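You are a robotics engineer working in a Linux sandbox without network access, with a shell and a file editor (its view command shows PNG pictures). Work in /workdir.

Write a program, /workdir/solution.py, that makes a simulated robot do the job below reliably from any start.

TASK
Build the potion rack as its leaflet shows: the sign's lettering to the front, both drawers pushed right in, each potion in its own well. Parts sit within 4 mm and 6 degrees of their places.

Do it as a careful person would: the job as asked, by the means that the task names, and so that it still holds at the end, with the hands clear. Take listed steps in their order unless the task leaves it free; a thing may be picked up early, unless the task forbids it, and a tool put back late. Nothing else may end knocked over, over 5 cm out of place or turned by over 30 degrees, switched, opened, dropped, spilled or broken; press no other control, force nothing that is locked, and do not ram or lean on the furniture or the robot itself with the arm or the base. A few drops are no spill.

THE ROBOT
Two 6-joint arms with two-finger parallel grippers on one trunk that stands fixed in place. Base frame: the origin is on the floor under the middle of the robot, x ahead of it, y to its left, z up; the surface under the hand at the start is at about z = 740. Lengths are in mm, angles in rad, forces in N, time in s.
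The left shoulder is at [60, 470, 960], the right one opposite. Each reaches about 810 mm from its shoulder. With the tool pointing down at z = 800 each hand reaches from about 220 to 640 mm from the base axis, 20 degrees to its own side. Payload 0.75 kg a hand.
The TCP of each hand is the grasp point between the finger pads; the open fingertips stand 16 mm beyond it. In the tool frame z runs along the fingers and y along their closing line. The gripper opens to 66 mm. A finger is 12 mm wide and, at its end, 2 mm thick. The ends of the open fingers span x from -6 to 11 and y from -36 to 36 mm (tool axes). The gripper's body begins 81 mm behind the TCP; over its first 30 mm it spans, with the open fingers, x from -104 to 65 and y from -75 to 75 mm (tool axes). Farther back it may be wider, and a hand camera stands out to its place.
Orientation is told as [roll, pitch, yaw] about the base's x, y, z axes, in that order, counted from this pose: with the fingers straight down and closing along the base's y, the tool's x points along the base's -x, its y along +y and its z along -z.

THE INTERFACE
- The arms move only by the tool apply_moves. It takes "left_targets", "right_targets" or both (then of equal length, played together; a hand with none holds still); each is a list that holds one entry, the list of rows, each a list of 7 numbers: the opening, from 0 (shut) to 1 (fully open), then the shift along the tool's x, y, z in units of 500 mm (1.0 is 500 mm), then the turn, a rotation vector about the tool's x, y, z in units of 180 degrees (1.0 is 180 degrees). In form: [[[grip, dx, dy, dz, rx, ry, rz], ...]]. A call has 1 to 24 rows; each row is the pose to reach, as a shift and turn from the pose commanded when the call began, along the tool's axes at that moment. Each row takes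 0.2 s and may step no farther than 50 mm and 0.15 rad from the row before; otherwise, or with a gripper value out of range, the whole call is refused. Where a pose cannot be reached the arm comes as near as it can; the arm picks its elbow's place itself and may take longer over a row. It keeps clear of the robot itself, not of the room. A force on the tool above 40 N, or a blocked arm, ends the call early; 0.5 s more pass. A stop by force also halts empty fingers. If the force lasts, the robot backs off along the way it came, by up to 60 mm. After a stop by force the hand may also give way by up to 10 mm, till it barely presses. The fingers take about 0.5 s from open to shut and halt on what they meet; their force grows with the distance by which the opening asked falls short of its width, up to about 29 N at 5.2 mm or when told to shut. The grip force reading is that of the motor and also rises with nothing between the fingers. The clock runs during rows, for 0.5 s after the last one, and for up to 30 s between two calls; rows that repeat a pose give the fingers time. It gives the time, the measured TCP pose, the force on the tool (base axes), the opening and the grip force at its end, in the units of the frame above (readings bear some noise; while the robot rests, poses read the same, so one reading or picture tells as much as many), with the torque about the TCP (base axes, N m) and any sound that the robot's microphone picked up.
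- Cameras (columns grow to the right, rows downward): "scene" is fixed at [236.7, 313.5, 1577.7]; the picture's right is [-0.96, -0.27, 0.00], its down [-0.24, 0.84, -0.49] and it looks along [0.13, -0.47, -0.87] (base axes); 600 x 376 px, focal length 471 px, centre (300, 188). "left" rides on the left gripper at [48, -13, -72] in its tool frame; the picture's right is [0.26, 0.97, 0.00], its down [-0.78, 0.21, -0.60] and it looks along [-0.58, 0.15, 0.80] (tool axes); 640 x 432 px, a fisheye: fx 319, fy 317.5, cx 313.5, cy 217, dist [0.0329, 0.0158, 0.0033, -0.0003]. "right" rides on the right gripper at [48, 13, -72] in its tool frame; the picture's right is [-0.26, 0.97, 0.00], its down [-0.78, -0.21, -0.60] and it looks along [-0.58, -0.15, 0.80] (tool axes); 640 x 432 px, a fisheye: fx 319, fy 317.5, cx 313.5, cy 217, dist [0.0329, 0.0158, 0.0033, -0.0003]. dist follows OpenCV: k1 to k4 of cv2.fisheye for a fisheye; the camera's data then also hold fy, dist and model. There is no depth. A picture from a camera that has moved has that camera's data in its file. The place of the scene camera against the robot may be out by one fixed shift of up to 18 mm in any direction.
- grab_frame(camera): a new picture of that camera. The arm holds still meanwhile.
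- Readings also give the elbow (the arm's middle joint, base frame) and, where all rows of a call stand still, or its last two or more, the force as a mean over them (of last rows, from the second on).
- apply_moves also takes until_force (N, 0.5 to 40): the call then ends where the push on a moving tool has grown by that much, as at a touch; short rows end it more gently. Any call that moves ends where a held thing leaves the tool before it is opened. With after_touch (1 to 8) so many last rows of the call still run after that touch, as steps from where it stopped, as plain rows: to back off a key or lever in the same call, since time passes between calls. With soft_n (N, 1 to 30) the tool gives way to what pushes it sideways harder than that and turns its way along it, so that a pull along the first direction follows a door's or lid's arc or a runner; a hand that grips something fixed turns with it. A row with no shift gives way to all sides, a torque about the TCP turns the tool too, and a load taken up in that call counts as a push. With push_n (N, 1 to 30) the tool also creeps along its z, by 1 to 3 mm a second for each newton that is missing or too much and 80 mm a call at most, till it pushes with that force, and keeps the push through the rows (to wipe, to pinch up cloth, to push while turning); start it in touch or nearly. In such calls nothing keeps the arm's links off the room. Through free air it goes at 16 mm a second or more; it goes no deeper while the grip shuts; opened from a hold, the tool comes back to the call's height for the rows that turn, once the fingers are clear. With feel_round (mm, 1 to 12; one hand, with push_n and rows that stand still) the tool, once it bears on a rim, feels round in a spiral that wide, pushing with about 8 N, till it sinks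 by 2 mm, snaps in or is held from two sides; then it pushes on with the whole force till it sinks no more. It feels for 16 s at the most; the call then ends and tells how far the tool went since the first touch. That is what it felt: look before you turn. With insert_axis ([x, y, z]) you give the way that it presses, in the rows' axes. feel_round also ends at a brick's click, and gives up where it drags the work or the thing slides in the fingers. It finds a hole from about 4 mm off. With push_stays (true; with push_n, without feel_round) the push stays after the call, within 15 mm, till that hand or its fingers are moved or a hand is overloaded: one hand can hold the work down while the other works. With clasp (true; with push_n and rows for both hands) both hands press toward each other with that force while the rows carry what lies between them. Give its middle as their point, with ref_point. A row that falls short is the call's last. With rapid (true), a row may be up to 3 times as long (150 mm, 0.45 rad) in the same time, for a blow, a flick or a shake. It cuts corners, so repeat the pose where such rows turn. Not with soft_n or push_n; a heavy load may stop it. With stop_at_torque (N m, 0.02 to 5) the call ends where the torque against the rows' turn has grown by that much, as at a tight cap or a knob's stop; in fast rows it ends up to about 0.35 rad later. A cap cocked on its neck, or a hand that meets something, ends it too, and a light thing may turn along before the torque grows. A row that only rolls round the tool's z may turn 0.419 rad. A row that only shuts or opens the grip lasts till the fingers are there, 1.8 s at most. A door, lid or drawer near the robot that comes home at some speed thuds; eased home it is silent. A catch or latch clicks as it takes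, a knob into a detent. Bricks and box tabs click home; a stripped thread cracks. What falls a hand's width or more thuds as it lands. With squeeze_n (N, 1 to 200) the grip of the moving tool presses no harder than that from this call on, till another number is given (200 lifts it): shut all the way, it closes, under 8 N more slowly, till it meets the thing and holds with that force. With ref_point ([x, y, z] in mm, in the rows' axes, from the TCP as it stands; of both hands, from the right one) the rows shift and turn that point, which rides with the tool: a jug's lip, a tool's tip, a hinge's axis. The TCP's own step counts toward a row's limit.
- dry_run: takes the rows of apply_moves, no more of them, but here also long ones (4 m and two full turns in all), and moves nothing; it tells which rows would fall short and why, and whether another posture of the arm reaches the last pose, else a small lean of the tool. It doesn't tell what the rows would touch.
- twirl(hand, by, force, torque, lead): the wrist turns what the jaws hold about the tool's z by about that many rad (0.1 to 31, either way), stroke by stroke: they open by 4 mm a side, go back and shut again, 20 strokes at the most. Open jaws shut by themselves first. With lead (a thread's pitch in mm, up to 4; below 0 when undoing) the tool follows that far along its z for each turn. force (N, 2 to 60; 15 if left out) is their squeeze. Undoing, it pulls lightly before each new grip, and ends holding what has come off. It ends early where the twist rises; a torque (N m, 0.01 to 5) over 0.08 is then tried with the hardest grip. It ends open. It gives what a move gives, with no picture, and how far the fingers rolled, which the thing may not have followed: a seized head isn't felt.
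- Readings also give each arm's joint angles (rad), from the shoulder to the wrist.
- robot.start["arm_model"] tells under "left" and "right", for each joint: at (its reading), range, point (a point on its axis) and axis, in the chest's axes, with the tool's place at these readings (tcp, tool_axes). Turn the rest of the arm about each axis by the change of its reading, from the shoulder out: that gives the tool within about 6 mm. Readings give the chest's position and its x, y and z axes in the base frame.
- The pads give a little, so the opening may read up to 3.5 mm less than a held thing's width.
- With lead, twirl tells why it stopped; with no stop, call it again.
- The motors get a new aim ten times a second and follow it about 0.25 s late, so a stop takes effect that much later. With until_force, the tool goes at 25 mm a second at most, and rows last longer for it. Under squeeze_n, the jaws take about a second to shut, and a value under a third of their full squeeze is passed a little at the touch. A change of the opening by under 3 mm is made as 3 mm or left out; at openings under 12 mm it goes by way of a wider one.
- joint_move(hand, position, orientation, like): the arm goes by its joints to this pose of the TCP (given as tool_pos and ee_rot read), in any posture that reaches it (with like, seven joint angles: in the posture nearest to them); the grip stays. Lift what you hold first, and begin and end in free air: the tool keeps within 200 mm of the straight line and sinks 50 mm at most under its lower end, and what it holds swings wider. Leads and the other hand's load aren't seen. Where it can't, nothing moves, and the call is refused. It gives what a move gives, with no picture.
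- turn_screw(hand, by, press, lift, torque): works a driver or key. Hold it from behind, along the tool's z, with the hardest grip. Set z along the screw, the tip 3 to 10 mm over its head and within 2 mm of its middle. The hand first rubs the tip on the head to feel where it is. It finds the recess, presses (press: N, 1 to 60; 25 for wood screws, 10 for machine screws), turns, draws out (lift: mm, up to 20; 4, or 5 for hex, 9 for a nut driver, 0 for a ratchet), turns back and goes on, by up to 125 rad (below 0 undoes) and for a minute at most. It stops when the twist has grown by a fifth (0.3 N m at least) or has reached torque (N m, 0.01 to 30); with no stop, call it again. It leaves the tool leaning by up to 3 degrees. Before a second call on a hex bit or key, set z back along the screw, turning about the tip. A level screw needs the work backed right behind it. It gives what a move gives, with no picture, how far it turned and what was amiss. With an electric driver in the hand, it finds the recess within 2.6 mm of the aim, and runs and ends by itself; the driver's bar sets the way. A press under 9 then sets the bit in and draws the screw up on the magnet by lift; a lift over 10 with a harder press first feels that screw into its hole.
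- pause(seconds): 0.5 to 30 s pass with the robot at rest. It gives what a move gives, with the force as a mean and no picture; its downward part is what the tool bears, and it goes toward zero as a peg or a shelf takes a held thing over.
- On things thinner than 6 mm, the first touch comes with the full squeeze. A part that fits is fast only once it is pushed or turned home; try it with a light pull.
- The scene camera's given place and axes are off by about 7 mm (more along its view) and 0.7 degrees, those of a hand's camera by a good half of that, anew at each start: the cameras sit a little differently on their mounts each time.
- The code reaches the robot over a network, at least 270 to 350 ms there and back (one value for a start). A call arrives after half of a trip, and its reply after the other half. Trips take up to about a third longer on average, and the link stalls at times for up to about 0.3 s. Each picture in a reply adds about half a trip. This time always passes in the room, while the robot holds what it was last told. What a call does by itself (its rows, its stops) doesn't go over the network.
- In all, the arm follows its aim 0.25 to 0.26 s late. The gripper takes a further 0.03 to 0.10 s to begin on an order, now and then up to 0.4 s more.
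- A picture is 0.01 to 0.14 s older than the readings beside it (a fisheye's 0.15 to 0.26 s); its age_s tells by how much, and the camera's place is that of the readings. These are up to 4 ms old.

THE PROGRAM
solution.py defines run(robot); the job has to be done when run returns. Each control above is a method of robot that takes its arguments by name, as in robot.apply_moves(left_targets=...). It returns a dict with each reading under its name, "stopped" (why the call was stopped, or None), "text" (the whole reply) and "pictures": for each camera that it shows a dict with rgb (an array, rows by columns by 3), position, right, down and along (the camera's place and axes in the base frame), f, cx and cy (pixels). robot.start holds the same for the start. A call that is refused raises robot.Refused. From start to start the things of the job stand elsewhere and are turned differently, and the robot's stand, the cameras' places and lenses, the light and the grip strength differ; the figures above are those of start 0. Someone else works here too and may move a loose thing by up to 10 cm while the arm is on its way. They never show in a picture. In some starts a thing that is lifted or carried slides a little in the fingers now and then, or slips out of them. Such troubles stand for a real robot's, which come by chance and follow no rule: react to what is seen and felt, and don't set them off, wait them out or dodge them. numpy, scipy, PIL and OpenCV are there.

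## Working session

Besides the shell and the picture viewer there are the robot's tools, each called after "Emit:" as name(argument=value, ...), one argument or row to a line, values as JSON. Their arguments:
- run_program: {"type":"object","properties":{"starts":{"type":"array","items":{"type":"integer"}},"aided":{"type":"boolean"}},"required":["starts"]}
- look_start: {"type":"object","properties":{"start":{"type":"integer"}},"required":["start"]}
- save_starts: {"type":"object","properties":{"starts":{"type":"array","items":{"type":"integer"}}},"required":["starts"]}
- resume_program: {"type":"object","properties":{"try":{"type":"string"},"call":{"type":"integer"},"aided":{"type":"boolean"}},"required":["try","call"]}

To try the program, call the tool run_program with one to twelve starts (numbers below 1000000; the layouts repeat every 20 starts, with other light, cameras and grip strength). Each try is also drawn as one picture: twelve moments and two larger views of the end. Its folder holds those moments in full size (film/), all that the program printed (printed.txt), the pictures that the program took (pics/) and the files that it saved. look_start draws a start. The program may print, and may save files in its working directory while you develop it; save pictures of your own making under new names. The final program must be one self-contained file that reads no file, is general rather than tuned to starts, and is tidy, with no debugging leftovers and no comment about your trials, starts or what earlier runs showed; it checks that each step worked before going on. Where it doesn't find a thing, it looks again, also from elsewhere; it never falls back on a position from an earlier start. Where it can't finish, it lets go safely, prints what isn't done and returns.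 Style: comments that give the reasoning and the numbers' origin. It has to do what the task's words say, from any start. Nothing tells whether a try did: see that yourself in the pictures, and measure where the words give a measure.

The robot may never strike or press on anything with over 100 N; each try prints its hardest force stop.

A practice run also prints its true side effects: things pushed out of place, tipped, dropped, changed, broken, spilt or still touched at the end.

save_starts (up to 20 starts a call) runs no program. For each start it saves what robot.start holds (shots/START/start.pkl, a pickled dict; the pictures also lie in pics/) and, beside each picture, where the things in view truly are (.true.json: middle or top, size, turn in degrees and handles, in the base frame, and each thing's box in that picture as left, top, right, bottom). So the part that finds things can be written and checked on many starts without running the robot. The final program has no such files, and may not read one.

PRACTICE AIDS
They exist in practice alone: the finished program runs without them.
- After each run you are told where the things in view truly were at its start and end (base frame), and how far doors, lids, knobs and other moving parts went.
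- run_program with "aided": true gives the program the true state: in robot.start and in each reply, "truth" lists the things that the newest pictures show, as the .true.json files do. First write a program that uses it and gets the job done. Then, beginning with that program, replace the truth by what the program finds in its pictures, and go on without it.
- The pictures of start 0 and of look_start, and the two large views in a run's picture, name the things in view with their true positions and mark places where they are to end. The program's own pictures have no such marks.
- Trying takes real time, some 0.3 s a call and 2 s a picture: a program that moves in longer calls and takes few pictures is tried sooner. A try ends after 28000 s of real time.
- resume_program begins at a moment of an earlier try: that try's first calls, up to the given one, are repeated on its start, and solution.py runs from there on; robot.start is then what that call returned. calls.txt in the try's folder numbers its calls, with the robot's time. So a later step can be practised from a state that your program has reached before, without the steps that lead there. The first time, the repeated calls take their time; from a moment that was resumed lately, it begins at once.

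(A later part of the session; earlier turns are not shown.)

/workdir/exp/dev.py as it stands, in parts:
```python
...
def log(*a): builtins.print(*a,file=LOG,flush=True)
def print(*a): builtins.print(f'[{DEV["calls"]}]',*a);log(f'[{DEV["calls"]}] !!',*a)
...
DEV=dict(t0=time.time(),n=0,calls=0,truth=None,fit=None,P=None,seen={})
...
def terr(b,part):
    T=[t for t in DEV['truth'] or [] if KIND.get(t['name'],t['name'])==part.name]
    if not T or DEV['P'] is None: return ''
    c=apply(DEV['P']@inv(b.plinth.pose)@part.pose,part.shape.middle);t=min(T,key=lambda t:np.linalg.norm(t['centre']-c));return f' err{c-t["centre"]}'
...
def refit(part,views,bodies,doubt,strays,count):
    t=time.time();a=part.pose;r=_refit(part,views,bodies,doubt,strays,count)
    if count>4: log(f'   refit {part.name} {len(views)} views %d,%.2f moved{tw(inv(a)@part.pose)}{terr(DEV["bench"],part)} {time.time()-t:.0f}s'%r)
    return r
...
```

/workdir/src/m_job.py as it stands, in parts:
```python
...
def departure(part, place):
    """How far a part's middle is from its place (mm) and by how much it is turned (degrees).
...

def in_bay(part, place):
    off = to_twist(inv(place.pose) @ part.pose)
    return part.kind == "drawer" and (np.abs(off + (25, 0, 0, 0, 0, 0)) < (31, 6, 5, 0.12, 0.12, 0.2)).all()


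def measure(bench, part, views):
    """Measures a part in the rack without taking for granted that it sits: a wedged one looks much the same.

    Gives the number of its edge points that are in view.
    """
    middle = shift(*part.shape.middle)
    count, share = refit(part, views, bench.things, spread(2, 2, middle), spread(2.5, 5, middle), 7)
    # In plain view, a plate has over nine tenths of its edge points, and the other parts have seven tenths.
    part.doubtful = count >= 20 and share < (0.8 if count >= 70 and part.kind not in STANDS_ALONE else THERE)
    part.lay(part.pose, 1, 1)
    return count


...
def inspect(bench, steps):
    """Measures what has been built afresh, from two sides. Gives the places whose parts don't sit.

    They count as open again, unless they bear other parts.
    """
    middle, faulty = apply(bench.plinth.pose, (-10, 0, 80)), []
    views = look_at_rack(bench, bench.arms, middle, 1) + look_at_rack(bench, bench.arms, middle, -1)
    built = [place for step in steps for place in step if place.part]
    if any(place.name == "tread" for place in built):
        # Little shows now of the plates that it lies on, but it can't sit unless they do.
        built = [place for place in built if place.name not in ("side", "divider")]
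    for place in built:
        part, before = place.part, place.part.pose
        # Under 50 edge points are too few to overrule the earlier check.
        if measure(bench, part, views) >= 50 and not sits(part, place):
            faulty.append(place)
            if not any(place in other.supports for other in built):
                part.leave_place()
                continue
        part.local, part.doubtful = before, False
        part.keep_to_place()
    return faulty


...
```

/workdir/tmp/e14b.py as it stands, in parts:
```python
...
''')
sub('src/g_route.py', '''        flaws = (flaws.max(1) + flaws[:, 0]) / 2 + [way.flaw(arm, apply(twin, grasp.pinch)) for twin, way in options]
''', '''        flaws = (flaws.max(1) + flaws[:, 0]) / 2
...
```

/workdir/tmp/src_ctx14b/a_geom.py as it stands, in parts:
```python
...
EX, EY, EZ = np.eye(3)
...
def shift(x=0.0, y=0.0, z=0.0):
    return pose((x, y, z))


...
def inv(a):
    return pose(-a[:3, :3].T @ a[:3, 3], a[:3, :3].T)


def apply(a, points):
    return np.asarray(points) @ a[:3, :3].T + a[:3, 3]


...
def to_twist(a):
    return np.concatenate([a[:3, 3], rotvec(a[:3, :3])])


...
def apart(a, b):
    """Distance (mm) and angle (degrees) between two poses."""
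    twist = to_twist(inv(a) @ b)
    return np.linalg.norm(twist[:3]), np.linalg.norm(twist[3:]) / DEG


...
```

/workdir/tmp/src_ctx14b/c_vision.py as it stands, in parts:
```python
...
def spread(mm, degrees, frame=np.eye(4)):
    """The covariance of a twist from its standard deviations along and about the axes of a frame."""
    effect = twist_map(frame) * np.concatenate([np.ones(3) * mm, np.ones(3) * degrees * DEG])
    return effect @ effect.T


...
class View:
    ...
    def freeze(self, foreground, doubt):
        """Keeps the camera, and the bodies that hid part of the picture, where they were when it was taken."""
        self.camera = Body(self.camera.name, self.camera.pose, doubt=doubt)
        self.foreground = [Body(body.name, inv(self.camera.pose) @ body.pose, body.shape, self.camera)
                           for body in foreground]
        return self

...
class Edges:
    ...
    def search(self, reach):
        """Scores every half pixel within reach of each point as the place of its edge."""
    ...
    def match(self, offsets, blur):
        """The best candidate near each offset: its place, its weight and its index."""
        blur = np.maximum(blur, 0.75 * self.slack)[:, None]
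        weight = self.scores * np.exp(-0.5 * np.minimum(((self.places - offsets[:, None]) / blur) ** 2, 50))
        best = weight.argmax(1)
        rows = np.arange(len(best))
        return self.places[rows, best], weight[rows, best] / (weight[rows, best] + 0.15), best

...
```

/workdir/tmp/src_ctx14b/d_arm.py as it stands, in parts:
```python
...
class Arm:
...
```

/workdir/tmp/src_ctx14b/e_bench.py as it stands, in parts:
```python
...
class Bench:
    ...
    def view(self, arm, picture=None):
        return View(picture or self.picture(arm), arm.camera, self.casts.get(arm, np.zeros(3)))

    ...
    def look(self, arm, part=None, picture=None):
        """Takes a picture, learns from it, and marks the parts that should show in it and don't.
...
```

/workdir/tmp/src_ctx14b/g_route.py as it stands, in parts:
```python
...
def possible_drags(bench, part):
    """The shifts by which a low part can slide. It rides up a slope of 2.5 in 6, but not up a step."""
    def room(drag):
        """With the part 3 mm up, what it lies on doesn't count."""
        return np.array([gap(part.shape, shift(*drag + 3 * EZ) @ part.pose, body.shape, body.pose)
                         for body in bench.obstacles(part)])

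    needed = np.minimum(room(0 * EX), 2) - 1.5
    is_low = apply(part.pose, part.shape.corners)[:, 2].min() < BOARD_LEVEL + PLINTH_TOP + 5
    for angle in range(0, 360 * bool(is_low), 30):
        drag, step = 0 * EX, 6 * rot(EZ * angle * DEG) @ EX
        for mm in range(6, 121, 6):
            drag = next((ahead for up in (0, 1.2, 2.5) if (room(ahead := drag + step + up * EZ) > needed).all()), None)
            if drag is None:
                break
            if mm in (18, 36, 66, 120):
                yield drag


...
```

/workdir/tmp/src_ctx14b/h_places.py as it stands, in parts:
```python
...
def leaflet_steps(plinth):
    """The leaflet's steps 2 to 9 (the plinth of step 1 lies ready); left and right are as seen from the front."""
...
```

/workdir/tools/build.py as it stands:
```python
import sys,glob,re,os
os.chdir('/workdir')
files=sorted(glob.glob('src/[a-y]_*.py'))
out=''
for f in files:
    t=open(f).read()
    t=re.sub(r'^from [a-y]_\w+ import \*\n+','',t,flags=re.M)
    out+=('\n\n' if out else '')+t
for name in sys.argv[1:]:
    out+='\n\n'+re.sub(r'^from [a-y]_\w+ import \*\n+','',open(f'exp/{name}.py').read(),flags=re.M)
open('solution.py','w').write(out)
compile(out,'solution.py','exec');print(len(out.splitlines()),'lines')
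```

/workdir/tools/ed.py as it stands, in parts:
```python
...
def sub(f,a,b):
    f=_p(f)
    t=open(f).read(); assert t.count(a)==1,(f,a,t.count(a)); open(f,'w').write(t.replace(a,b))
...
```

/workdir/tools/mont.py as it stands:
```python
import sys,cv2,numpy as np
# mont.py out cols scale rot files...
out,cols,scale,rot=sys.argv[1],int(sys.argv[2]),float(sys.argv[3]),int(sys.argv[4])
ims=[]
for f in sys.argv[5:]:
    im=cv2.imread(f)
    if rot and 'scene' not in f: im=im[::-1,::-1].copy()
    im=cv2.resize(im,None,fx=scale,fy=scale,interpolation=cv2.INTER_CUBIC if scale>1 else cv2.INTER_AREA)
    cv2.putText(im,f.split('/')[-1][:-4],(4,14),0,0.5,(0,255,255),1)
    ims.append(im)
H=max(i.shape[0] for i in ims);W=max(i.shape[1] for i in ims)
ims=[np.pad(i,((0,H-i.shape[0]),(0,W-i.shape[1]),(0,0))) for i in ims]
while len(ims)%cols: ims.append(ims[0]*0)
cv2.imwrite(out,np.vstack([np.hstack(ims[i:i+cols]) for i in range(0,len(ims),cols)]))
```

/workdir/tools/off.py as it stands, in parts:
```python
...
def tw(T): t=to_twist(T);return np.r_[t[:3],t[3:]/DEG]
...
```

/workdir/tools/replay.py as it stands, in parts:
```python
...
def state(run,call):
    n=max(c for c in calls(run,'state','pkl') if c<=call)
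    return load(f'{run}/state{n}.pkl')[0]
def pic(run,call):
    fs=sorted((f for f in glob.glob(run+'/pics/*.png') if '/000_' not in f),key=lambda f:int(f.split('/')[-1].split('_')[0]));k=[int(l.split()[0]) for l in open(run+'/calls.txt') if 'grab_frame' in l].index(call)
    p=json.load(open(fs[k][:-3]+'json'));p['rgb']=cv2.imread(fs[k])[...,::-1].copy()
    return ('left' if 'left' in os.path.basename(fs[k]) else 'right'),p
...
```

```bash
cd /workdir && grep -l "sits left drawer False" runs/04[789]_start*/log.txt; for f in $(grep -l "sits left drawer False" runs/04[789]_start*/log.txt); do grep "sits left drawer False" -B5 -A10 $f | cut -c1-190; echo; done
```

```text
runs/047_start517/log.txt
   look277 r marks=211,0.89 hand[-1.9  2.4 -2.  -0.3  0.3 -0.2] drawer=118,0.86 at[-55.6  32.5  20.5   0.1  -0.6   0. ] err[0.2 0.5 0.5]
   look288 r marks=210,0.91 hand[ 0.6 -0.4  0.3 -0.   0.  -0.1] drawer=46,0.80 at[-20.   32.3  14.   -0.2   7.3   0.7] err[ 2.2  0.4 -6.1]
== checkpoint 288
   look290 r marks=675,0.93 hand[-0.7 -1.  -0.4 -0.3 -0.3 -0.1]
   refit drawer 2 views 103,0.83 moved[ 0.4 -0.2  0.2  0.3 -0.7 -0.1] err[ 1.6  0.6 -5.4] 2s
   sits left drawer False [-0.8 -0.4 -5.3 -0.1  6.5  0.3]
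[290] awkward_pickup drawer
[290] drag_clear drawer
   look295 l marks=546,0.90 hand[-0.6 -0.4  0.2  0.  -0.2 -0.2] drawer=48,0.83 at[-17.4  30.8  17.6   0.   -1.    0.9] err[ 2.3 -1.2 -2.4]
== checkpoint 302
   look305 l marks=812,0.82 hand[-20.5 -24.8   4.3   0.6   2.7   3.8] drawer:67,0.02 DOUBT:drawer
[305] find_missing ['drawer']
   look307 l marks=716,0.82 hand[ 1.6 -0.4  0.5 -0.1  0.1 -0.1]
   look310 r marks=870,0.80 hand[-10.8  -2.   -2.3  -0.8   2.4   1.5]
   seek drawer (True, 170) True [-27.3  32.7  19.4  -1.3   2.1  -1.1] err[ 2.3 -0.9 -0.7] 9s
   look312 r marks=582,0.58 hand[ 1.6 -6.   2.1 -2.3  0.  -0.2] sign:97,0.31
   look315 l marks=549,0.76 hand[-1.2 -0.7  4.3  1.2  2.6 -1.7] divider:31,0.32
   seek drawer (True, 35) True [-27.1  32.7  17.9  -0.1   3.3  -0.6] err[ 2.9 -1.3 -2.2] 42s
   look317 l marks=615,0.71 hand[-0.4 -0.9  7.6  0.5  0.1 -0. ] tread:142,0.49
   refit drawer 2 views 105,0.67 moved[ 1.3  1.1 -0.2  5.7  0.3  0.9] err[ 5.6  0.3 -2.6] 1s
   sits left drawer False [-4.9  3.  -2.5  5.6  3.4 -0.6]
[317] push_drawer left drawer
   look319 l marks=225,0.71 hand[ 0.5  2.  -0.4 -0.9  1.7 -0.5] drawer=53,0.97 at[-16.8  36.   16.3  -0.1   2.   -1.2] err[12.8  2.  -3.8]
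   look328 l marks=255,0.76 hand[-0.8 -0.6 -1.5 -0.2  1.1 -0.2] drawer=40,0.85 at[-15.6  35.3  20.3   0.   -0.   -0.3] err[5.4 1.3 0.3] drawer:21,0.05
== checkpoint 328
   look330 l marks=657,0.70 hand[ 0.9 -1.5  6.2  0.6 -0.3 -0. ]
   refit drawer 2 views 69,0.84 moved[-1.4  2.  -0.7  3.5  2.7  1.1] err[ 6.8  3.  -1.2] 2s
   sits left drawer True [ 4.4  5.1 -1.1  3.5  2.8  1.3]
[330] settle_in left drawer [ 4.4  5.1 -1.1  3.5  2.8  1.3]
== checkpoint 330
[330] pick_up drawer R 0.4 p[-19  0 21] z[ -0 -0 -10] cam[10 2 -0] str455
```

```bash
cd /workdir && grep -n "^def gap" -A16 src/*.py | cut -d- -f3- | head -30; sed -n '/^class Shape/,/^def /p' src/b_shapes.py; sed -n '/^def drawer_solids/,/^def potion/p;/^def plinth_solids/,/^def board/p' src/b_shapes.py; grep -n "refit(" src/*.py
```

```text
src/f_plan.py:14:def gap(shape, where, other, other_where):
    """The distance between two shapes; below 0 where they overlap."""
    relative, least = inv(other_where) @ where, FAR
    if np.linalg.norm(apply(relative, shape.middle) - other.middle) < shape.radius + other.radius + FAR:
        for a, b, a_in_b in (shape, other, relative), (other, shape, inv(relative)):
            points = apply(a_in_b, a.wires)
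            points = points[((points > b.low - FAR) & (points < b.high + FAR)).all(1)]
            least = min(least, b.gaps(points).min(initial=FAR))
    return least


@functools.lru_cache(None)
def hand_shape(hand_sign, opening):
    fingers = [moved(shift(y=side * opening / 2), solid) for side in (-1, 1) for solid in sum(finger_solids(side), [])]
    return Shape([], fingers + palm_solids(hand_sign))


class Shape:
    """A rigid thing: its faces' planes, for rays and clearances, and sample points along its edges.

    Rough solids hide what lies behind them and are kept clear of, but their edges are not measured.
    """

    def __init__(self, solids, rough=(), spacing=3.0):
        planes, first, materials, corners, edges, wires = [], [], [], [], [], []
        for index, (*rings, material) in enumerate([*solids, *rough]):
            points, start = np.vstack(rings).astype(float), len(corners)
            numbers = np.arange(len(points)).reshape(len(rings), -1).tolist()
            faces = [numbers[0], numbers[-1]]
            faces += [[a[k - 1], a[k], b[k], b[k - 1]] for a, b in zip(numbers, numbers[1:]) for k in range(len(a))]
            first.append(len(planes))
            materials.append(MATERIAL[material])
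            corners.extend(points)
            bordering = {}
            for face in faces:
                middle = points[face].mean(0)
                normal = unit(np.cross(points[face] - middle, np.roll(points[face], -1, 0) - middle).sum(0))
                normal *= np.sign(normal @ (middle - points.mean(0)))
                planes.append([*normal, -normal @ middle])
                for pair in zip(face, face[1:] + face[:1]):
                    bordering.setdefault(tuple(sorted(pair)), []).append(normal)
            for (a, b), normals in bordering.items():
                length = np.linalg.norm(points[a] - points[b])
                wires.extend(np.linspace(points[a], points[b], int(length / 7) + 2))
                samples = int(min(length / spacing, 10 + length / (3 * spacing)) + 0.5) if index < len(solids) else 0
                edges += [(start + a, start + b, (k + 0.5) / samples, index, *normals[0], *normals[1])
                          for k in range(samples)]
        self.planes, self.first = np.array(planes), np.array(first)
        self.materials, self.corners = np.array(materials), np.array(corners)
        self.wires = np.array(wires)[np.unique(np.round(np.array(wires) / 3), axis=0, return_index=True)[1]]
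        self.is_rough = np.arange(len(first)) >= len(solids)
        self.low, self.high = self.corners.min(0), self.corners.max(0)
        self.middle, self.radius = (self.low + self.high) / 2, np.linalg.norm(self.high - self.low) / 2
        edges = np.array(edges).reshape(-1, 10)
        self._set_edges(edges)
        self._set_edges(edges[self._showing(edges[:, 3].astype(int))])

    def _set_edges(self, edges):
        self.edges = edges
        a, b = self.corners[edges[:, 0].astype(int)], self.corners[edges[:, 1].astype(int)]
        self.points, self.tangents = a + (b - a) * edges[:, 2:3], unit(b - a)
        self.normals = edges[:, 4:7], edges[:, 7:10]

    def _showing(self, owners):
        """Drops the seams where two solids of one material merge into a flat face."""
        first, second = self.normals
        filled = np.ones(len(owners), int)
        for a, b in (1, 1), (1, -1), (-1, 1):
            inside = self.gaps(self.points + 0.004 * (a * first + b * second)) < 0
            filled += (inside & (self.materials == self.materials[owners, None])).any(1)
        return filled % 2 == 1

    def gaps(self, points):
        """Each point's distance from each solid (never overrated); below 0 inside it."""
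        return np.maximum.reduceat(points @ self.planes[:, :3].T + self.planes[:, 3], self.first, axis=1)

    def cast(self, origin, rays):
        """The depth at which each ray enters the shape, the solid and the face's normal there."""
        slope = rays.astype(np.float32) @ self.planes[:, :3].T.astype(np.float32)
        slope[slope == 0] = 1e-9
        depth = -(self.planes[:, :3] @ origin + self.planes[:, 3]).astype(np.float32) / slope
        entries = np.where(slope < 0, depth, -np.inf)
        enter = np.maximum.reduceat(entries, self.first, axis=1)
        leave = np.minimum.reduceat(np.where(slope > 0, depth, np.inf), self.first, axis=1)
        enter[(enter > leave) | (enter < 0)] = np.inf
        solid = enter.argmin(1)
        nearest = enter[np.arange(len(rays)), solid]
        return nearest, solid, self.planes[(entries == nearest[:, None]).argmax(1), :3]


# All of the kit's measures were taken from close hand-camera pictures. Every part is described
# as it stands in the finished rack: x to the back, y to the left, z up from its lowest face.

PLAY = 0.8  # by so much slots, holes and wells are wider than what goes into them
PLATE = 8.0  # thickness of the sides and the divider
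PLINTH_TOP = 20.0
SIDE_Y, WELL_Y = 66.0, 28.0
WELL_FLOOR = 5.0  # the wood left under a well


def plinth_solids():
def plinth_solids():
    """Three slots take the plates' tabs, and a rib stops the drawers."""
    patch = PLINTH_TOP, PLINTH_TOP + PATCH
    return [box((-80, 80), (-95, 95), (0, PLINTH_TOP), "plinth"),
            box((23, 28), (-58, 58), (PLINTH_TOP, 30), "plinth"),
            box(about(-13, 44 + PLAY), about(0, PLATE + PLAY), patch, "slot"),
            *(box(about(5, 70 + PLAY), about(y, PLATE + PLAY), patch, "slot") for y in (-SIDE_Y, SIDE_Y))]


def side_solids():
    """The tab, two steps and the post, then the treads' two pegs and the prongs of the sign's fork."""
    outline = (((-36, 34), (0, 14)), ((-56, -12), (14, 50)), ((-12, 32), (14, 92)), ((32, 56), (14, 152)),
               ((-42, -28), (50, 62)), ((2, 16), (92, 104)), ((32, 40.6), (152, 164)), ((47.4, 56), (152, 164)))
    return [box(x, about(0, PLATE), z, "green") for x, z in outline]


def divider_solids():
    return [box((-22, 22), about(0, PLATE), (0, 14), "green"), box((-35, 35), about(0, PLATE), (14, 49), "green")]


def tread_solids():
    top, bottom = (14, 14 + PATCH), (-PATCH, 0)
    return [box((-21, 21), (-83, 83), (0, 14), "wood"),
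            *(box(about(0, 14 + PLAY), about(y, PLATE + PLAY), z, "hole")
              for y in (-SIDE_Y, SIDE_Y) for z in (top, bottom)),
            *(lathe([(11.8, z) for z in top], "well", (0, y), 12) for y in (-WELL_Y, WELL_Y))]


def sign_solids():
    """The top is half an ellipse. Two notches straddle the sides' posts."""
    angles = np.linspace(0, np.pi, 11)
    outline = [(88, 8), *zip(88 * np.cos(angles), 25.5 + 14.5 * np.sin(angles)), (-88, 8)]
    notch = about(SIDE_Y, PLATE + PLAY)
    return [([(-3, y, z) for y, z in outline], [(3, y, z) for y, z in outline], "sign"),
            *(box((-3, 3), y, (0, 8), "sign") for y in ((-88, -notch[1]), (-notch[0], notch[0]), (notch[1], 88))),
            box((-3 - PATCH, -3), (-55, 55), (5, 32), "label")]


def drawer_solids():
def drawer_solids():
    """Three walls, the floor, the front and its knob."""
    """Three walls, the floor, the front and its knob."""
    forward = shift(z=18) @ turn(EY, 90)
    forward = shift(z=18) @ turn(EY, 90)
    return [box((-25, 42.5), (-28.5, -25.5), (0, 31), "wood"),
    return [box((-25, 42.5), (-28.5, -25.5), (0, 31), "wood"),
            box((-25, 42.5), (25.5, 28.5), (0, 31), "wood"),
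            box((-25, 42.5), (25.5, 28.5), (0, 31), "wood"),
            box((39.5, 42.5), (-25.5, 25.5), (0, 31), "wood"),
            box((39.5, 42.5), (-25.5, 25.5), (0, 31), "wood"),
            box((-25, 39.5), (-25.5, 25.5), (0, 3.5), "floor"),
            box((-25, 39.5), (-25.5, 25.5), (0, 3.5), "floor"),
            box((-29.7, -25), (-28.5, 28.5), (0, 34), "purple"),
            box((-29.7, -25), (-28.5, 28.5), (0, 34), "purple"),
            moved(forward, lathe(((6, -42.5), (6, -36)), "wood", corners=14)),
            moved(forward, lathe(((6, -42.5), (6, -36)), "wood", corners=14)),
            moved(forward, lathe(((3, -36), (3, -29.7)), "wood", corners=12))]
            moved(forward, lathe(((3, -36), (3, -29.7)), "wood", corners=12))]




def potion_solids(name):
def potion_solids(name):
    """Body, neck, lip and cork."""
    return [lathe(((11, 0), (11, 28), (9.1, 32.8), (6, 36.5), (4.3, 37.6)), name),
            lathe(((4.3, 37.6), (4.3, 42.9)), name, corners=14),
            lathe(((4.3, 42.9), (5.6, 43.7)), name, corners=14),
            lathe(((3.5, 43.7), (4.3, 50)), "cork", corners=14)]


# The pairs of rails on the board: the plate that they hold upright, their middle, its yaw and their length.
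RAILS = (("side", 30, 244, 90, 80), ("side", 90, 256, 90, 80), ("divider", 60, 148, 0, 52), ("sign", 93, -222, 0, 180))


def board_solids():
src/c_vision.py:376:def refit(part, views, bodies, doubt, strays, count):
src/e_bench.py:188:        count, share = refit(part, [view], self.bodies, wider, wider, 4)
src/l_stock.py:169:    count, share = refit(part, views, bench.bodies, doubt, strays, 60)
src/m_job.py:41:    count, share = refit(part, views, bench.things, spread(2, 2, middle), spread(2.5, 5, middle), 7)
```

```bash
cd /workdir && cat tools/replay.py; ls runs/047_start517/ | grep state | tr '\n' ' '; ./py tools/mont.py tmp/m.png 2 0.7 0 runs/047_start517/fit0288.jpg runs/047_start517/fit0290.jpg
```

```text
"""Offline access to a dev run: state(run, call) -> bench at the last checkpoint; pic(run, call) -> (arm name, picture)."""
from off import *
import builtins,re,sys
builtins.CLASSES=globals()
def calls(run,pre,ext): return sorted(int(re.search(pre+r'(\d+)',f).group(1)) for f in glob.glob(f'{run}/{pre}*.{ext}'))
def load(path,robot=None):
    class Up(pickle.Unpickler):
        def persistent_load(s,p): return robot if p[0]=='robot' else {**SHAPES,**FINGER_SHAPES}[p[1]]
    return Up(open(path,'rb')).load()
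def state(run,call):
    n=max(c for c in calls(run,'state','pkl') if c<=call)
    return load(f'{run}/state{n}.pkl')[0]
def pic(run,call):
    fs=sorted((f for f in glob.glob(run+'/pics/*.png') if '/000_' not in f),key=lambda f:int(f.split('/')[-1].split('_')[0]));k=[int(l.split()[0]) for l in open(run+'/calls.txt') if 'grab_frame' in l].index(call)
    p=json.load(open(fs[k][:-3]+'json'));p['rgb']=cv2.imread(fs[k])[...,::-1].copy()
    return ('left' if 'left' in os.path.basename(fs[k]) else 'right'),p
def draw(view,edges=None,scale=1.5,flip=True):
    im=cv2.resize(np.clip(view.rgb[...,::-1],0,255).astype('u1'),None,fx=scale,fy=scale,interpolation=cv2.INTER_CUBIC)
    if edges is not None and len(edges.owner):
        off=edges.offsets();pl,w,_=edges.match(off,0.8)
        for p,ww in zip(edges.pixels+off[:,None]*edges.across,w):
            cv2.circle(im,tuple(((p+.5)*scale*16-8).astype(int)),16 if scale<2.5 else 28,(255,255,0) if ww>0.45 else (255,0,255),-1,cv2.LINE_AA,4)
    return im[::-1,::-1].copy() if flip else im
def grid(ims,cols,path):
    ims=list(ims);H=max(i.shape[0] for i in ims);W=max(i.shape[1] for i in ims)
    ims=[np.pad(i,((0,H-i.shape[0]),(0,W-i.shape[1]),(0,0))) for i in ims]
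    while len(ims)%cols: ims.append(ims[0]*0)
    cv2.imwrite(path,np.vstack([np.hstack(ims[i:i+cols]) for i in range(0,len(ims),cols)]))
state103.pkl state105.pkl state141.pkl state143.pkl state172.pkl state174.pkl state205.pkl state207.pkl state242.pkl state244.pkl state274.pkl state288.pkl state302.pkl state328.pkl state330.pkl state364.pkl state374.pkl state376.pkl state401.pkl state403.pkl state436.pkl state438.pkl state47.pkl state471.pkl state473.pkl state49.pkl state504.pkl state506.pkl state74.pkl state8.pkl 
```

View /workdir/tmp/m.png

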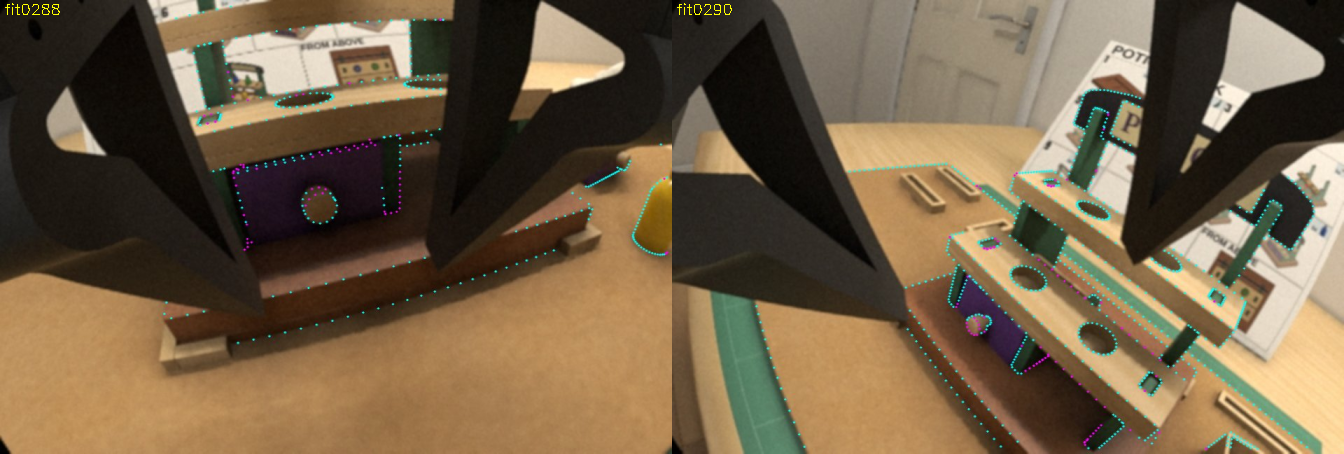

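```bash
cd /workdir && cat > tmp/e14e.py <<'EOF'
from ed import *
sub('src/m_job.py', '''def in_bay(part, place):
    off = to_twist(inv(place.pose) @ part.pose)
    return part.kind == "drawer" and (np.abs(off + (25, 0, 0, 0, 0, 0)) < (31, 6, 5, 0.12, 0.12, 0.2)).all()


def measure(bench, part, views):
''', '''def in_bay(part, place):
    """Up to 56 mm out, a drawer is still between the walls, so it can't be this near to its bay and not in it."""
    off = apply(inv(place.pose) @ part.pose, part.shape.middle) - part.shape.middle
    is_near = (np.abs(off + 23 * EX) < (33, 10, 12)).all() and apart(place.pose, part.pose)[1] < 18
    return part.kind == "drawer" and is_near


def measure(bench, part, place, views):
''')
sub('src/m_job.py', '''    middle = shift(*part.shape.middle)
    count, share = refit(part, views, bench.things, spread(2, 2, middle), spread(2.5, 5, middle), 7)
''', '''    middle = shift(*part.shape.middle)
    doubt, strays = spread(2, 2, middle), spread(2.5, 5, middle)
    if in_bay(part, place):  # it can only slide; left free, the fit would sink its shaded edges out of sight
        part.local = place.pose @ shift(-departure(part, place)[0])
        doubt = strays = spread((3, 1, 0.3), (0.3, 0.3, 1))
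    count, share = refit(part, views, bench.things, doubt, strays, 7)
''')
sub('src/m_job.py', '''    measure(bench, part, views)
    return sits''', '''    measure(bench, part, place, views)
    return sits''')
sub('src/m_job.py', '''if measure(bench, part, views) >= 50''', '''if measure(bench, part, place, views) >= 50''')
sub('src/g_route.py', '''    """The shifts by which a low part can slide. It rides up a slope of 2.5 in 6, but not up a step."""''',
 '''    """The shifts by which a low part can slide. It rides up a slope of 2.5 in 6, but not up a step or out of a slot."""''')
sub('src/g_route.py', '''    for angle in range(0, 360 * bool(is_low), 30):''', '''    for angle in range(0, 360 * bool(is_low and needed.min() > -6), 30):''')
EOF
./py tmp/e14e.py; cat > tmp/drw.py <<'EOF'
from replay import *
import re
for run in sorted(glob.glob('runs/04[789]_start*')):
    L=open(run+'/log.txt').read().split('\n')
    for k,l in enumerate(L):
        m=re.match(r'== checkpoint (\d+)',l)
        if not m or k+3>=len(L) or 'refit drawer' not in L[k+2]: continue
        n=int(m.group(1));n2=int(re.search(r'look(\d+)',L[k+1]).group(1))
        if not os.path.exists(f'{run}/state{n2}.pkl'): 
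            if '517' not in run: continue
        b=state(run,n)
        try: name,p=pic(run,n)
        except ValueError: continue
        arm=b.arms[name=='right']
        places=[pl for s in leaflet_steps(b.plinth) for pl in s if pl.name=='drawer']
        for part in b.parts:
            for pl in places:
                if not part.place and in_bay(part,pl):
                    x0=departure(part,pl)[0]
                    v=b.view(arm,p);v=v.freeze(arm.fingers,spread(0.7,0.1))
                    c=measure(b,part,pl,[v])
                    print(run[-3:],n,pl.title,round(x0,1),'->',tw(inv(pl.pose)@part.pose).round(1),c,part.doubtful,'| live',L[k+3].split('drawer')[-1][:40])
EOF
grep -n "def tw" tools/off.py; ./py tools/build.py dev; ./py tmp/drw.py 2>&1 | cut -c1-150 | tail -60
```

```text
9:def tw(T): t=to_twist(T);return np.r_[t[:3],t[3:]/DEG]
3039 lines
510 337 left drawer 0 -> [ 0.3 -0.6 -0.1  0.  -0.1 -0.2] 40 False | live  True [ 0.7 -0.8 -0.7 -0.6 -0.9 -0.4]
510 390 right drawer 0 -> [ 1.7 -0.2 -0.1  0.  -0.1  0.8] 48 False | live  True [ 0.  -1.1 -0.1 -0.5 -0.  -0.6]
511 302 right drawer 0 -> [ 2.  -0.   0.2  0.2 -0.   1.2] 58 False | live  True [ 1.9  0.1 -0.9 -0.6 -0.2  1.6]
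511 347 left drawer 0 -> [ 1.9 -0.4 -0.1 -0.   0.   0.4] 56 False | live  True [ 1.3 -0.4 -1.   0.   0.3  0.4]
512 318 left drawer 1.0 -> [ 2.6  0.2 -0.2  0.3  0.1 -0.7] 77 False | live  True [ 1.7  0.5 -1.4  0.2 -0.7 -0.4]
512 365 right drawer 0 -> [ 1.2 -0.3 -0.1 -0.1 -0.1  0.5] 53 False | live  True [ 1.6 -0.7 -0.3 -0.4 -1.3 -0.4]
513 296 right drawer 0 -> [ 2.1 -0.1  0.2  0.1 -0.  -0.2] 71 False | live  True [ 1.1  0.8 -1.2  0.2  0.9 -0.1]
513 359 left drawer 0 -> [ 1.5  0.  -0.8 -0.2 -0.1 -1.1] 52 False | live  True [ 0.7  0.4 -1.  -0.7  1.3 -0.5]
514 373 left drawer 0 -> [ 0.3 -0.6 -0.   0.  -0.  -0.1] 34 False | live  True [ 0.4 -1.1 -0.  -0.4 -0.3 -0.3]
514 415 right drawer 0.2 -> [-0.1 -0.5  0.   0.  -0.1  0.3] 29 False | live  True [-0.5 -1.4  2.2  0.7 -0.3 -0.5]
515 319 left drawer 0 -> [ 1.8  0.1 -0.1 -0.  -0.  -0. ] 73 False | live  True [ 1.2 -0.  -0.9  0.5  0.4 -0.5]
515 366 right drawer 0 -> [ 1.4  0.   0.  -0.2  0.2  1.2] 97 False | live  True [-0.3 -0.7 -0.3  0.6  0.3 -0.1]
516 371 right drawer 0 -> [ 1.9 -0.5 -0.2 -0.1  0.   0.8] 57 False | live  True [ 0.9 -1.7 -1.5 -0.5 -0.3 -1.4]
516 422 left drawer 0 -> [ 2.  -0.5 -0.2 -0.  -0.   0.6] 55 False | live  True [ 0.2  1.1 -0.4  0.4 -0.6  2.7]
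517 288 left drawer 0 -> [ 1.6 -0.8  0.2 -0.2 -0.4  0.1] 45 False | live  False [-0.8 -0.4 -5.3 -0.1  6.5  0.3]
517 328 left drawer 0 -> [ 3.7  1.1 -0.  -0.   0.6 -1.6] 57 False | live  True [ 4.4  5.1 -1.1  3.5  2.8  1.3]
517 374 right drawer 0 -> [ 1.8 -0.4 -0.1 -0.1 -0.1  0.6] 38 False | live  True [ 1.4 -0.9 -2.4 -0.2  1.9 -0.4]
518 378 left drawer 0 -> [ 0.2 -0.1 -0.   0.  -0.  -0.2] 37 False | live  True [ 0.6 -0.1 -0.7 -0.6 -0.6 -0.5]
518 425 right drawer 0.4 -> [-1.  -0.5  0.1  0.2  0.1 -0.6] 57 False | live  True [ 0.1 -0.6 -0.   0.9  0.1 -0.7]
519 497 left drawer 0.3 -> [-0.2 -0.5 -0.   0.  -0.1 -0.9] 20 False | live  True [ 0.1 -0.2  0.5  1.1 -0.3 -0.6]
519 544 right drawer 0.5 -> [-0.5 -0.5 -0.   0.  -0.1 -1.2] 20 False | live  True [-0.5 -1.   1.3 -0.7 -0.  -1.4]
315 365 left drawer 0 -> [ 2.   0.7 -0.1  0.1 -0.   0.5] 63 False | live  True [ 0.3  0.8 -0.1  0.3 -0.2  0.4]
315 426 right drawer 0 -> [ 0.  -0.9 -0.   0.   0.3 -0.4] 78 False | live  True [-0.2 -1.  -0.3  0.6  0.9 -0.4]
516 300 right drawer 0 -> [ 1.3 -0.2  0.1  0.2 -0.3  1. ] 74 False | live  True [ 2.3 -0.5 -1.5 -0.  -0.1  0.5]
516 348 left drawer 0 -> [ 1.3 -0.4 -0.2  0.  -0.   0.8] 69 False | live  True [ 1.6 -1.1 -1.5 -0.2  0.7 -0.2]
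519 364 left drawer 0.4 -> [-0.2 -0.7 -0.   0.4 -0.3 -0.7] 22 False | live  True [ 0.3 -1.1 -0.5 -0.4 -0.7 -0.4]
519 412 right drawer 0.7 -> [-0.5 -1.  -0.   0.  -0.1 -0.5] 19 False | live  True [ 0.  -0.6 -0.4 -0.1 -0.5 -0.2]
520 321 left drawer 0 -> [ 0.9  0.   0.  -0.4  0.4  0.4] 56 False | live  True [ 1.6 -0.1 -0.5 -0.8 -0.2  0.3]
520 368 right drawer 0 -> [ 1.8 -0.7 -0.1  0.   0.1  0.6] 34 False | live  True [ 0.9 -0.2 -0.9  0.9  0.9  0.7]
521 380 left drawer 0 -> [ 0.5 -0.5 -0.   0.   0.  -0.2] 40 False | live  True [-0.9  0.8  1.5  0.6  0.3  2.7]
521 431 right drawer 0.1 -> [ 0.1 -0.8 -0.   0.1 -0.1 -0.2] 33 False | live  True [-0.1 -2.1  0.5 -1.8 -0.3 -1. ]
522 342 left drawer 0 -> [ 0.5 -0.3 -0.   0.  -0.  -0.2] 33 False | live  True [ 0.6 -0.3 -0.2 -0.  -0.1 -0.5]
522 392 right drawer 0 -> [ 0.7 -0.2 -0.   0.1  0.1  0.3] 56 False | live  True [ 0.8  0.  -0.5  0.6  0.2  0.2]
523 328 right drawer 0 -> [ 1.5 -0.8 -0.1 -0.  -0.   0.4] 70 False | live  True [ 1.8  1.5  0.3  0.5 -2.9  3.5]
523 381 left drawer 0 -> [ 0.9 -0.4 -0.   0.   0.1  0.8] 72 False | live  True [-0.1  0.2  0.3  0.4 -0.4  1.9]
524 321 right drawer 0 -> [-0.2 -0.8  0.   0.   0.1  0.2] 75 False | live  True [-0.1 -0.8 -0.1  0.6  1.   0.7]
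524 394 left drawer 0 -> [ 0.1  0.7 -0.1 -0.  -0.   0.2] 30 False | live  True [ 0.7  0.4 -0.1 -0.6 -0.9  0.5]
525 343 right drawer 0 -> [-0.5 -0.4  0.2  0.2 -0.2  0.4] 72 False | live  True [-0.5 -0.5 -0.1  0.2 -0.5  0.6]
525 395 left drawer 0.6 -> [ 0.2  0.2 -0.1 -0.   0.  -0.2] 51 False | live  True [-0.7  1.1  0.8  0.6 -0.3  1. ]
526 316 right drawer 0 -> [ 1.4  0.5 -0.1  0.3  0.3  1.6] 73 False | live  True [ 1.4 -0.1 -0.8 -0.  -0.8  1.1]
526 391 left drawer 0 -> [ 2.2  0.4 -0.2 -0.   0.1 -1.1] 59 False | live  True [ 1.5  0.8 -1.1  0.3  0.4 -0.7]
527 263 right drawer 0 -> [ 1.4 -0.2 -0.2  0.1 -0.   0.4] 68 False | live  True [ 1.2  0.8 -1.7  0.5  0.9  0.9]
527 310 left drawer 0 -> [ 1.4 -0.2 -0.  -0.   0.1  0.7] 68 False | live  True [ 0.8 -0.2 -0.5  0.3  0.5  0.4]
528 350 left drawer 0 -> [ 0.2 -0.4 -0.1  0.  -0.1 -0.2] 31 False | live  True [ 0.5 -0.3 -0.5  0.9 -0.1 -0.2]
528 398 right drawer 0 -> [ 0.3 -0.3 -0.   0.2  0.1  0.5] 53 False | live  True [ 0.4 -1.1  0.1 -0.1 -0.3 -0.8]
529 311 right drawer 0 -> [ 1.7 -0.2 -0.   0.1  0.4  1.5] 67 False | live  True [-0.1 -0.8 -0.4 -0.2 -0.7  0.4]
529 380 left drawer 0.1 -> [-0.1  1.1  0.7 -0.2 -0.3  0.7] 26 False | live  True [-0.3  1.7  0.8  0.2 -0.4  0.9]
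530 358 left drawer 0 -> [ 0.1 -0.4 -0.   0.   0.  -0.1] 36 False | live  True [-1.2 -2.3  2.5 -0.8  0.6 -0.8]
530 405 right drawer 0.2 -> [-0.1 -0.7 -0.1  0.1 -0.  -0.5] 39 False | live  True [-0.2 -1.1  0.7 -0.3 -0.1 -0.6]
531 296 right drawer 0 -> [-0.8 -1.5  0.2 -0.1  0.4 -1. ] 61 False | live  True [ 0.2 -1.8 -1.9 -2.6  2.5 -0.7]
531 343 left drawer 0 -> [ 1.8  0.4  0.   0.2 -0.2  0.8] 59 False | live  True [ 2.8 -0.  -2.  -0.   0.2  0.2]
532 316 left drawer 0 -> [ 1.6 -0.1  0.3 -0.   0.2  1.1] 60 False | live  True [ 1.  -0.4 -0.9 -0.  -0.3  0.6]
532 384 right drawer 0 -> [ 1.9  0.3 -0.3  0.1 -0.3  0.8] 47 False | live  True [ 0.7 -2.1 -1.  -3.1  0.9 -1. ]
```

```bash
cd /workdir && grep -n "push_drawer" -B1 runs/049_start527/log.txt runs/049_start530/log.txt | cut -c1-120; cat exp/t1.py; cat > exp/short.py <<'EOF'
RESUME=None
_pd=push_drawer
PUSHES=collections.Counter()
def push_drawer(b,d,pl):
    PUSHES[pl.title]+=1
    if PUSHES[pl.title]>1: return _pd(b,d,pl)
    play,line=Arm.play,Arm.line
    mm=8 if len(PUSHES)==1 else 12
    Arm.play=lambda self,p,force=None,**k:None if force is not None else play(self,p,**k)
    Arm.line=lambda self,tool,step,*a:line(self,shift(-mm)@tool if step==3 else tool,step,*a)
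    print('short push',mm)
    try: _pd(b,d,pl)
    finally: Arm.play,Arm.line=play,line
_si=settle_in
def settle_in(p,pl):
    _si(p,pl)
    if pl.name=='drawer':
        print(pl.title,'settled',terr(DEV['bench'],p),tw(inv(pl.pose)@p.pose))
        if len(PUSHES)==2: raise RuntimeError('CAP')
EOF
grep -n "def play\|def line\|def move\|def settle" -A1 src/d_arm.py
```

```text
runs/049_start527/log.txt-210-== checkpoint 250
runs/049_start527/log.txt:211:[250] push_drawer right drawer
--
runs/049_start527/log.txt-240-== checkpoint 296
runs/049_start527/log.txt:241:[296] push_drawer left drawer
--
runs/049_start530/log.txt-253-== checkpoint 345
runs/049_start530/log.txt:254:[345] push_drawer left drawer
--
runs/049_start530/log.txt-285-== checkpoint 394
runs/049_start530/log.txt:286:[394] push_drawer right drawer
RESUME='/workdir/runs/038_start329/state80.pkl'
def HOOK(b,steps): del steps[1:]
172:    def play(self, postures, force=None, **options):
173-        """Goes through the postures, one to a row. With force (N, base frame) it leans on what is in its way."""
--
188:    def line(self, target, step=20.0):
189-        """Postures along the straight line to a true pose, step mm (or a third as many degrees) apart."""
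--
193:    def move(self, target, step=20.0, **options):
194-        """A straight move through free air; what it misses by trims the leads."""
--
200:    def settle(self, target, mm=1.0, degrees=0.6, tries=5):
201-        for _ in range(tries):
```

```bash
cd /workdir && sed -i "s#^RESUME=None#RESUME='/workdir/runs/049_start530/state345.pkl'#; s/mm=8 if len(PUSHES)==1 else 12/mm=6 if len(PUSHES)==1 else 10/" exp/short.py && ./py tools/build.py dev short
```

```text
3060 lines
```

Emit:
resume_program(
  try="049_start530",
  call=345,
  aided=true,
)

```text
start 530: the program ran to its end; ended at 811 s after 87 calls; force stops 0; side effects: none; picture: runs/050_start530/film.png
truly, at the start (base frame, mm): stepped side middle [568.0, 176.0, 831.0], turned 0.0 degrees; bottle tread middle [432.0, 170.0, 756.0], turned 83.0 degrees; herb drawer middle [472.0, -251.0, 766.0], turned -80.0 degrees; stepped side middle [508.0, 164.0, 831.0], turned -180.0 degrees; bottle tread middle [318.0, 74.0, 756.0], turned 88.0 degrees; herb drawer middle [472.0, -348.0, 766.0], turned -105.0 degrees; drawer divider middle [538.0, 68.0, 773.0], turned -90.0 degrees; potions sign middle [571.0, -302.0, 769.0], turned -90.0 degrees; red potion middle [391.0, -321.0, 774.0], turned 156.0 degrees; yellow potion middle [378.0, -215.0, 774.0], turned -90.0 degrees; blue potion middle [367.0, -390.0, 774.0], turned -157.0 degrees; green potion middle [353.0, -271.0, 774.0], turned -90.0 degrees; potion rack plinth middle [478.0, -80.0, 764.0], turned -90.0 degrees; potion rack board middle [453.0, -80.0, 750.0], turned -90.0 degrees
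truly, at the end (base frame, mm): stepped side middle [485.0, -145.0, 837.0], turned -90.0 degrees; bottle tread middle [494.0, -79.0, 854.0], turned 90.0 degrees; herb drawer middle [458.0, -46.0, 786.0], turned -91.0 degrees; stepped side middle [485.0, -13.0, 837.0], turned -90.0 degrees; bottle tread middle [450.0, -79.0, 812.0], turned 90.0 degrees; herb drawer middle [459.0, -113.0, 786.0], turned -90.0 degrees; drawer divider middle [466.0, -79.0, 780.0], turned 89.0 degrees; potions sign middle [529.0, -79.0, 919.0], turned -90.0 degrees; red potion middle [391.0, -321.0, 774.0], turned 156.0 degrees; yellow potion middle [378.0, -215.0, 774.0], turned -90.0 degrees; blue potion middle [367.0, -390.0, 774.0], turned -157.0 degrees; green potion middle [353.0, -271.0, 774.0], turned -90.0 degrees; potion rack plinth middle [479.0, -79.0, 764.0], turned -90.0 degrees; potion rack board middle [453.0, -80.0, 750.0], turned -90.0 degrees; potion rack leaflet middle [772.0, -100.0, 873.0], turned -91.0 degrees
[345] short push 6
[370] left drawer settled  err[ 1.5  0.5 -0. ] [ 0.  -0.5 -0.  -0.  -0.1  0.1]
[406] short push 10
[432] right drawer settled  err[0.5 0.1 0.2] [-0.  -0.9  0.2 -0.1  0.1 -0.7]
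[432] CAP
[432] real 99 s
```

```bash
cd /workdir && grep "push_drawer\|refit drawer\|sits\|drawer=" runs/050_start530/log.txt | cut -c1-170 | grep -v " w="
```

```text
[345] push_drawer left drawer
   look347 r marks=37,0.91 hand[-1.   0.2 -0.9  0.1  0.2 -0. ] drawer=75,0.76 at[-56.2  32.   20.4   0.2  -0.6   0.1] err[ 0.6 -0.1  0.4]
   look357 r marks=47,0.96 hand[ 0.2 -0.2  0.6  0.2 -0.2 -0.2] drawer=36,0.85 at[-22.2  32.7  19.1  -0.   -0.2   0.1] err[ 0.7  0.7 -0.9]
   refit drawer 2 views 119,0.89 moved[-0.  -0.7 -0.3  0.  -0.3 -0.4] err[ 0.6  0.3 -0.3] 1s
   sits left drawer False [-2.8 -0.7 -0.3  0.  -0.3 -0.4]
[359] push_drawer left drawer
   look361 r marks=77,0.84 hand[-0.9  0.   0.2  0.4 -0.  -0. ] drawer=22,0.65 at[-22.4  32.6  19.6   0.   -0.4  -0.3] err[ 0.5  0.6 -0.4]
   look368 r marks=85,0.73 hand[-0.2  0.  -0.3 -0.1 -0.1 -0.1] drawer=33,0.71 at[-19.6  32.1  19.9  -0.   -0.1   0.1] err[ 1.4  0.1 -0.1]
   refit drawer 2 views 85,0.81 moved[ 0.1 -0.5 -0.  -0.  -0.1  0.1] err[ 1.5  0.5 -0. ] 1s
   sits left drawer True [ 0.  -0.5 -0.  -0.  -0.1  0.1]
   look373 r marks=78,0.99 hand[-0.2  0.4  0.5  0.2 -0.3 -0.5] drawer=123,0.94 at[  -5.  -269.7   -0.3   -0.    -0.1  -14.7] err[ 2.  -0.6 -0.3]
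   look376 r marks=58,1.00 hand[-0.4 -0.4  0.3  0.1  0.  -0.1] drawer=122,0.97 at[  -4.8 -269.6   -0.2    0.1   -0.1  -14.6] err[ 2.1 -0.6 -0.2]
   look406 r marks=114,0.91 hand[ 0.3 -0.2 -0.1  0.1  0.  -0.1] drawer=101,0.91 at[-57.7 -33.7  20.5   0.1  -0.4  -0.2] err[1.1 0.2 0.5]
[406] push_drawer right drawer
   look408 r marks=96,0.90 hand[-1.  -0.1 -0.5  0.2 -0.1  0.1] drawer=79,0.79 at[-57.8 -33.7  20.2   0.   -0.4  -0.1] err[1.  0.3 0.2]
   look415 r marks=96,0.90 hand[-0.2  0.   0.2  0.1 -0.   0. ] drawer=45,0.85 at[-25.5 -33.7  19.5   0.3  -0.6  -0.2] err[ 1.3  0.2 -0.5]
   refit drawer 2 views 127,0.80 moved[ 0.  -0.4 -0.2 -0.  -0.2 -0.3] err[ 1.3  0.6 -0.2] 1s
   sits right drawer False [-6.1 -0.4 -0.2 -0.  -0.2 -0.3]
[417] push_drawer right drawer
   look419 r marks=123,0.90 hand[-1.3 -0.1 -0.4  0.1  0.1  0.1] drawer=40,0.55 at[-25.8 -33.6  19.7  -0.   -0.4   0. ] err[ 1.1  0.4 -0.3]
   look430 r marks=127,0.95 hand[-0.   0.  -0.   0.1 -0.1  0. ] drawer=30,0.79 at[-19.3 -34.   19.6   0.   -0.1  -0.6] err[ 0.6  0.  -0.4]
   refit drawer 2 views 105,0.88 moved[-0.  -0.9  0.3 -0.1  0.1 -0.7] err[0.5 0.1 0.3] 1s
   sits right drawer True [-0.  -0.9  0.3 -0.1  0.1 -0.7]
```

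```bash
cd /workdir; cat > tools/scan.py <<'EOF'
import sys,glob,re,numpy as np
def nums(s): return np.array([float(x) for x in re.findall(r'-?\d+\.?\d*',s)])
for run in sorted(sum((glob.glob(g) for g in sys.argv[1:]),[])):
    out=[];L=open(run+'/log.txt').read().split('\n');call=0;quiet=0
    for l in L:
        m=re.search(r'(?:look|lean|\[)(\d+)',l)
        if m: call=int(m.group(1))
        if re.search(r'drag_clear|awkward_pickup|lay_aside|find_in_hand|STOPPED|SHORT|POSTURE|REFUSED|SOUND',l): out.append(l.strip()[:70])
        if 'sits' in l and 'False' in l: out.append(f'{call} '+l.strip()[:70])
        if l.startswith('   look'):
            c,s=map(float,re.search(r'marks=(\d+),([\d.]+)',l).groups());h=nums(re.search(r'hand\[(.*?)\]',l).group(1))
            if c>=30 and s<0.62: out.append(f'{call} marks {c:.0f},{s}')
            if call>20 and (np.linalg.norm(h[:3])>9 or np.linalg.norm(h[3:])>2.2): out.append(f'{call} hand {h}')
            m=re.search(r' ([a-z ]+)=(\d+),([\d.]+).*err\[(.*?)\]',l[l.index('hand['):])
            if m and 'DOUBT' not in l and np.linalg.norm(nums(m.group(4)))>5: out.append(f'{call} {m.group(1)} err {nums(m.group(4))}')
        m=re.search(r'F\[(.*?)\]',l)
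        if m and np.linalg.norm(nums(m.group(1)))>27: out.append(f'{call} F {nums(m.group(1))}')
    print(run[5:],'; '.join(out)[:int(900)])
EOF
./py tools/scan.py 'runs/04[789]_start*' | grep -v "047_start516" | cut -c1-700
```

```text
047_start510 
047_start511 22 side err [ 0.1  9.5 10.9]; 26 side err [-11.1  -0.7   9.5]; 28 side err [-10.5  -0.1  10. ]; 36 side err [-9.1  0.6  8.6]; 45 side err [-2.3  0.2  5.7]; 52 side err [-2.5  0.2  5.2]
047_start512 
047_start513 
047_start514 
047_start515 245 sign err [ 0.4 -6.7  3.7]
047_start517 288 drawer err [ 2.2  0.4 -6.1]; 290 sits left drawer False [-0.8 -0.4 -5.3 -0.1  6.5  0.3]; [290] awkward_pickup drawer; [290] drag_clear drawer; 305 hand [-20.5 -24.8   4.3   0.6   2.7   3.8]; 310 hand [-10.8  -2.   -2.3  -0.8   2.4   1.5]; 312 marks 582,0.58; 312 hand [ 1.6 -6.   2.1 -2.3  0.  -0.2]; 315 hand [-1.2 -0.7  4.3  1.2  2.6 -1.7]; 317 sits left drawer False [-4.9  3.  -2.5  5.6  3.4 -0.6]; 319 drawer err [12.8  2.  -3.8]; 328 drawer err [5.4 1.3 0.3]
047_start518 22 side err [0.8 1.7 6. ]; 24 side err [-0.8  0.2  5.7]
047_start519 [274] find_in_hand sign; [300] find_in_hand sign; 309 sign err [-0.3  1.4  5.3]; 311 sign err [0.4 1.  5.4]; [386] find_in_hand sign
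048_start315 STOPPED 119 stopped in row 13 (left hand): the held thing left the too; SOUND 119 heard: thud; [170] find_in_hand divider
048_start516 
048_start519 [287] find_in_hand sign; 559 sits right side False [-0.4  0.1  3.  -0.  -0.3 -0.1]
048_start520 
048_start521 
048_start522 
049_start523 
049_start524 222 sign err [ 2.  -1.   6.3]; 224 sign err [ 0.8 -2.3  7.3]
049_start525 STOPPED 151 stopped in row 6 (left hand): the held thing left the tool
049_start526 
049_start527 
049_start528 541 sits divider False [ 1.4  3.4  2.3  0.1 -3.3  6.4]
049_start529 STOPPED 159 stopped in row 5 (left hand): the held thing left the tool
049_start530 
049_start531 
049_start532 STOPPED 326 stopped in row 6 (right hand): the held thing left the too
```

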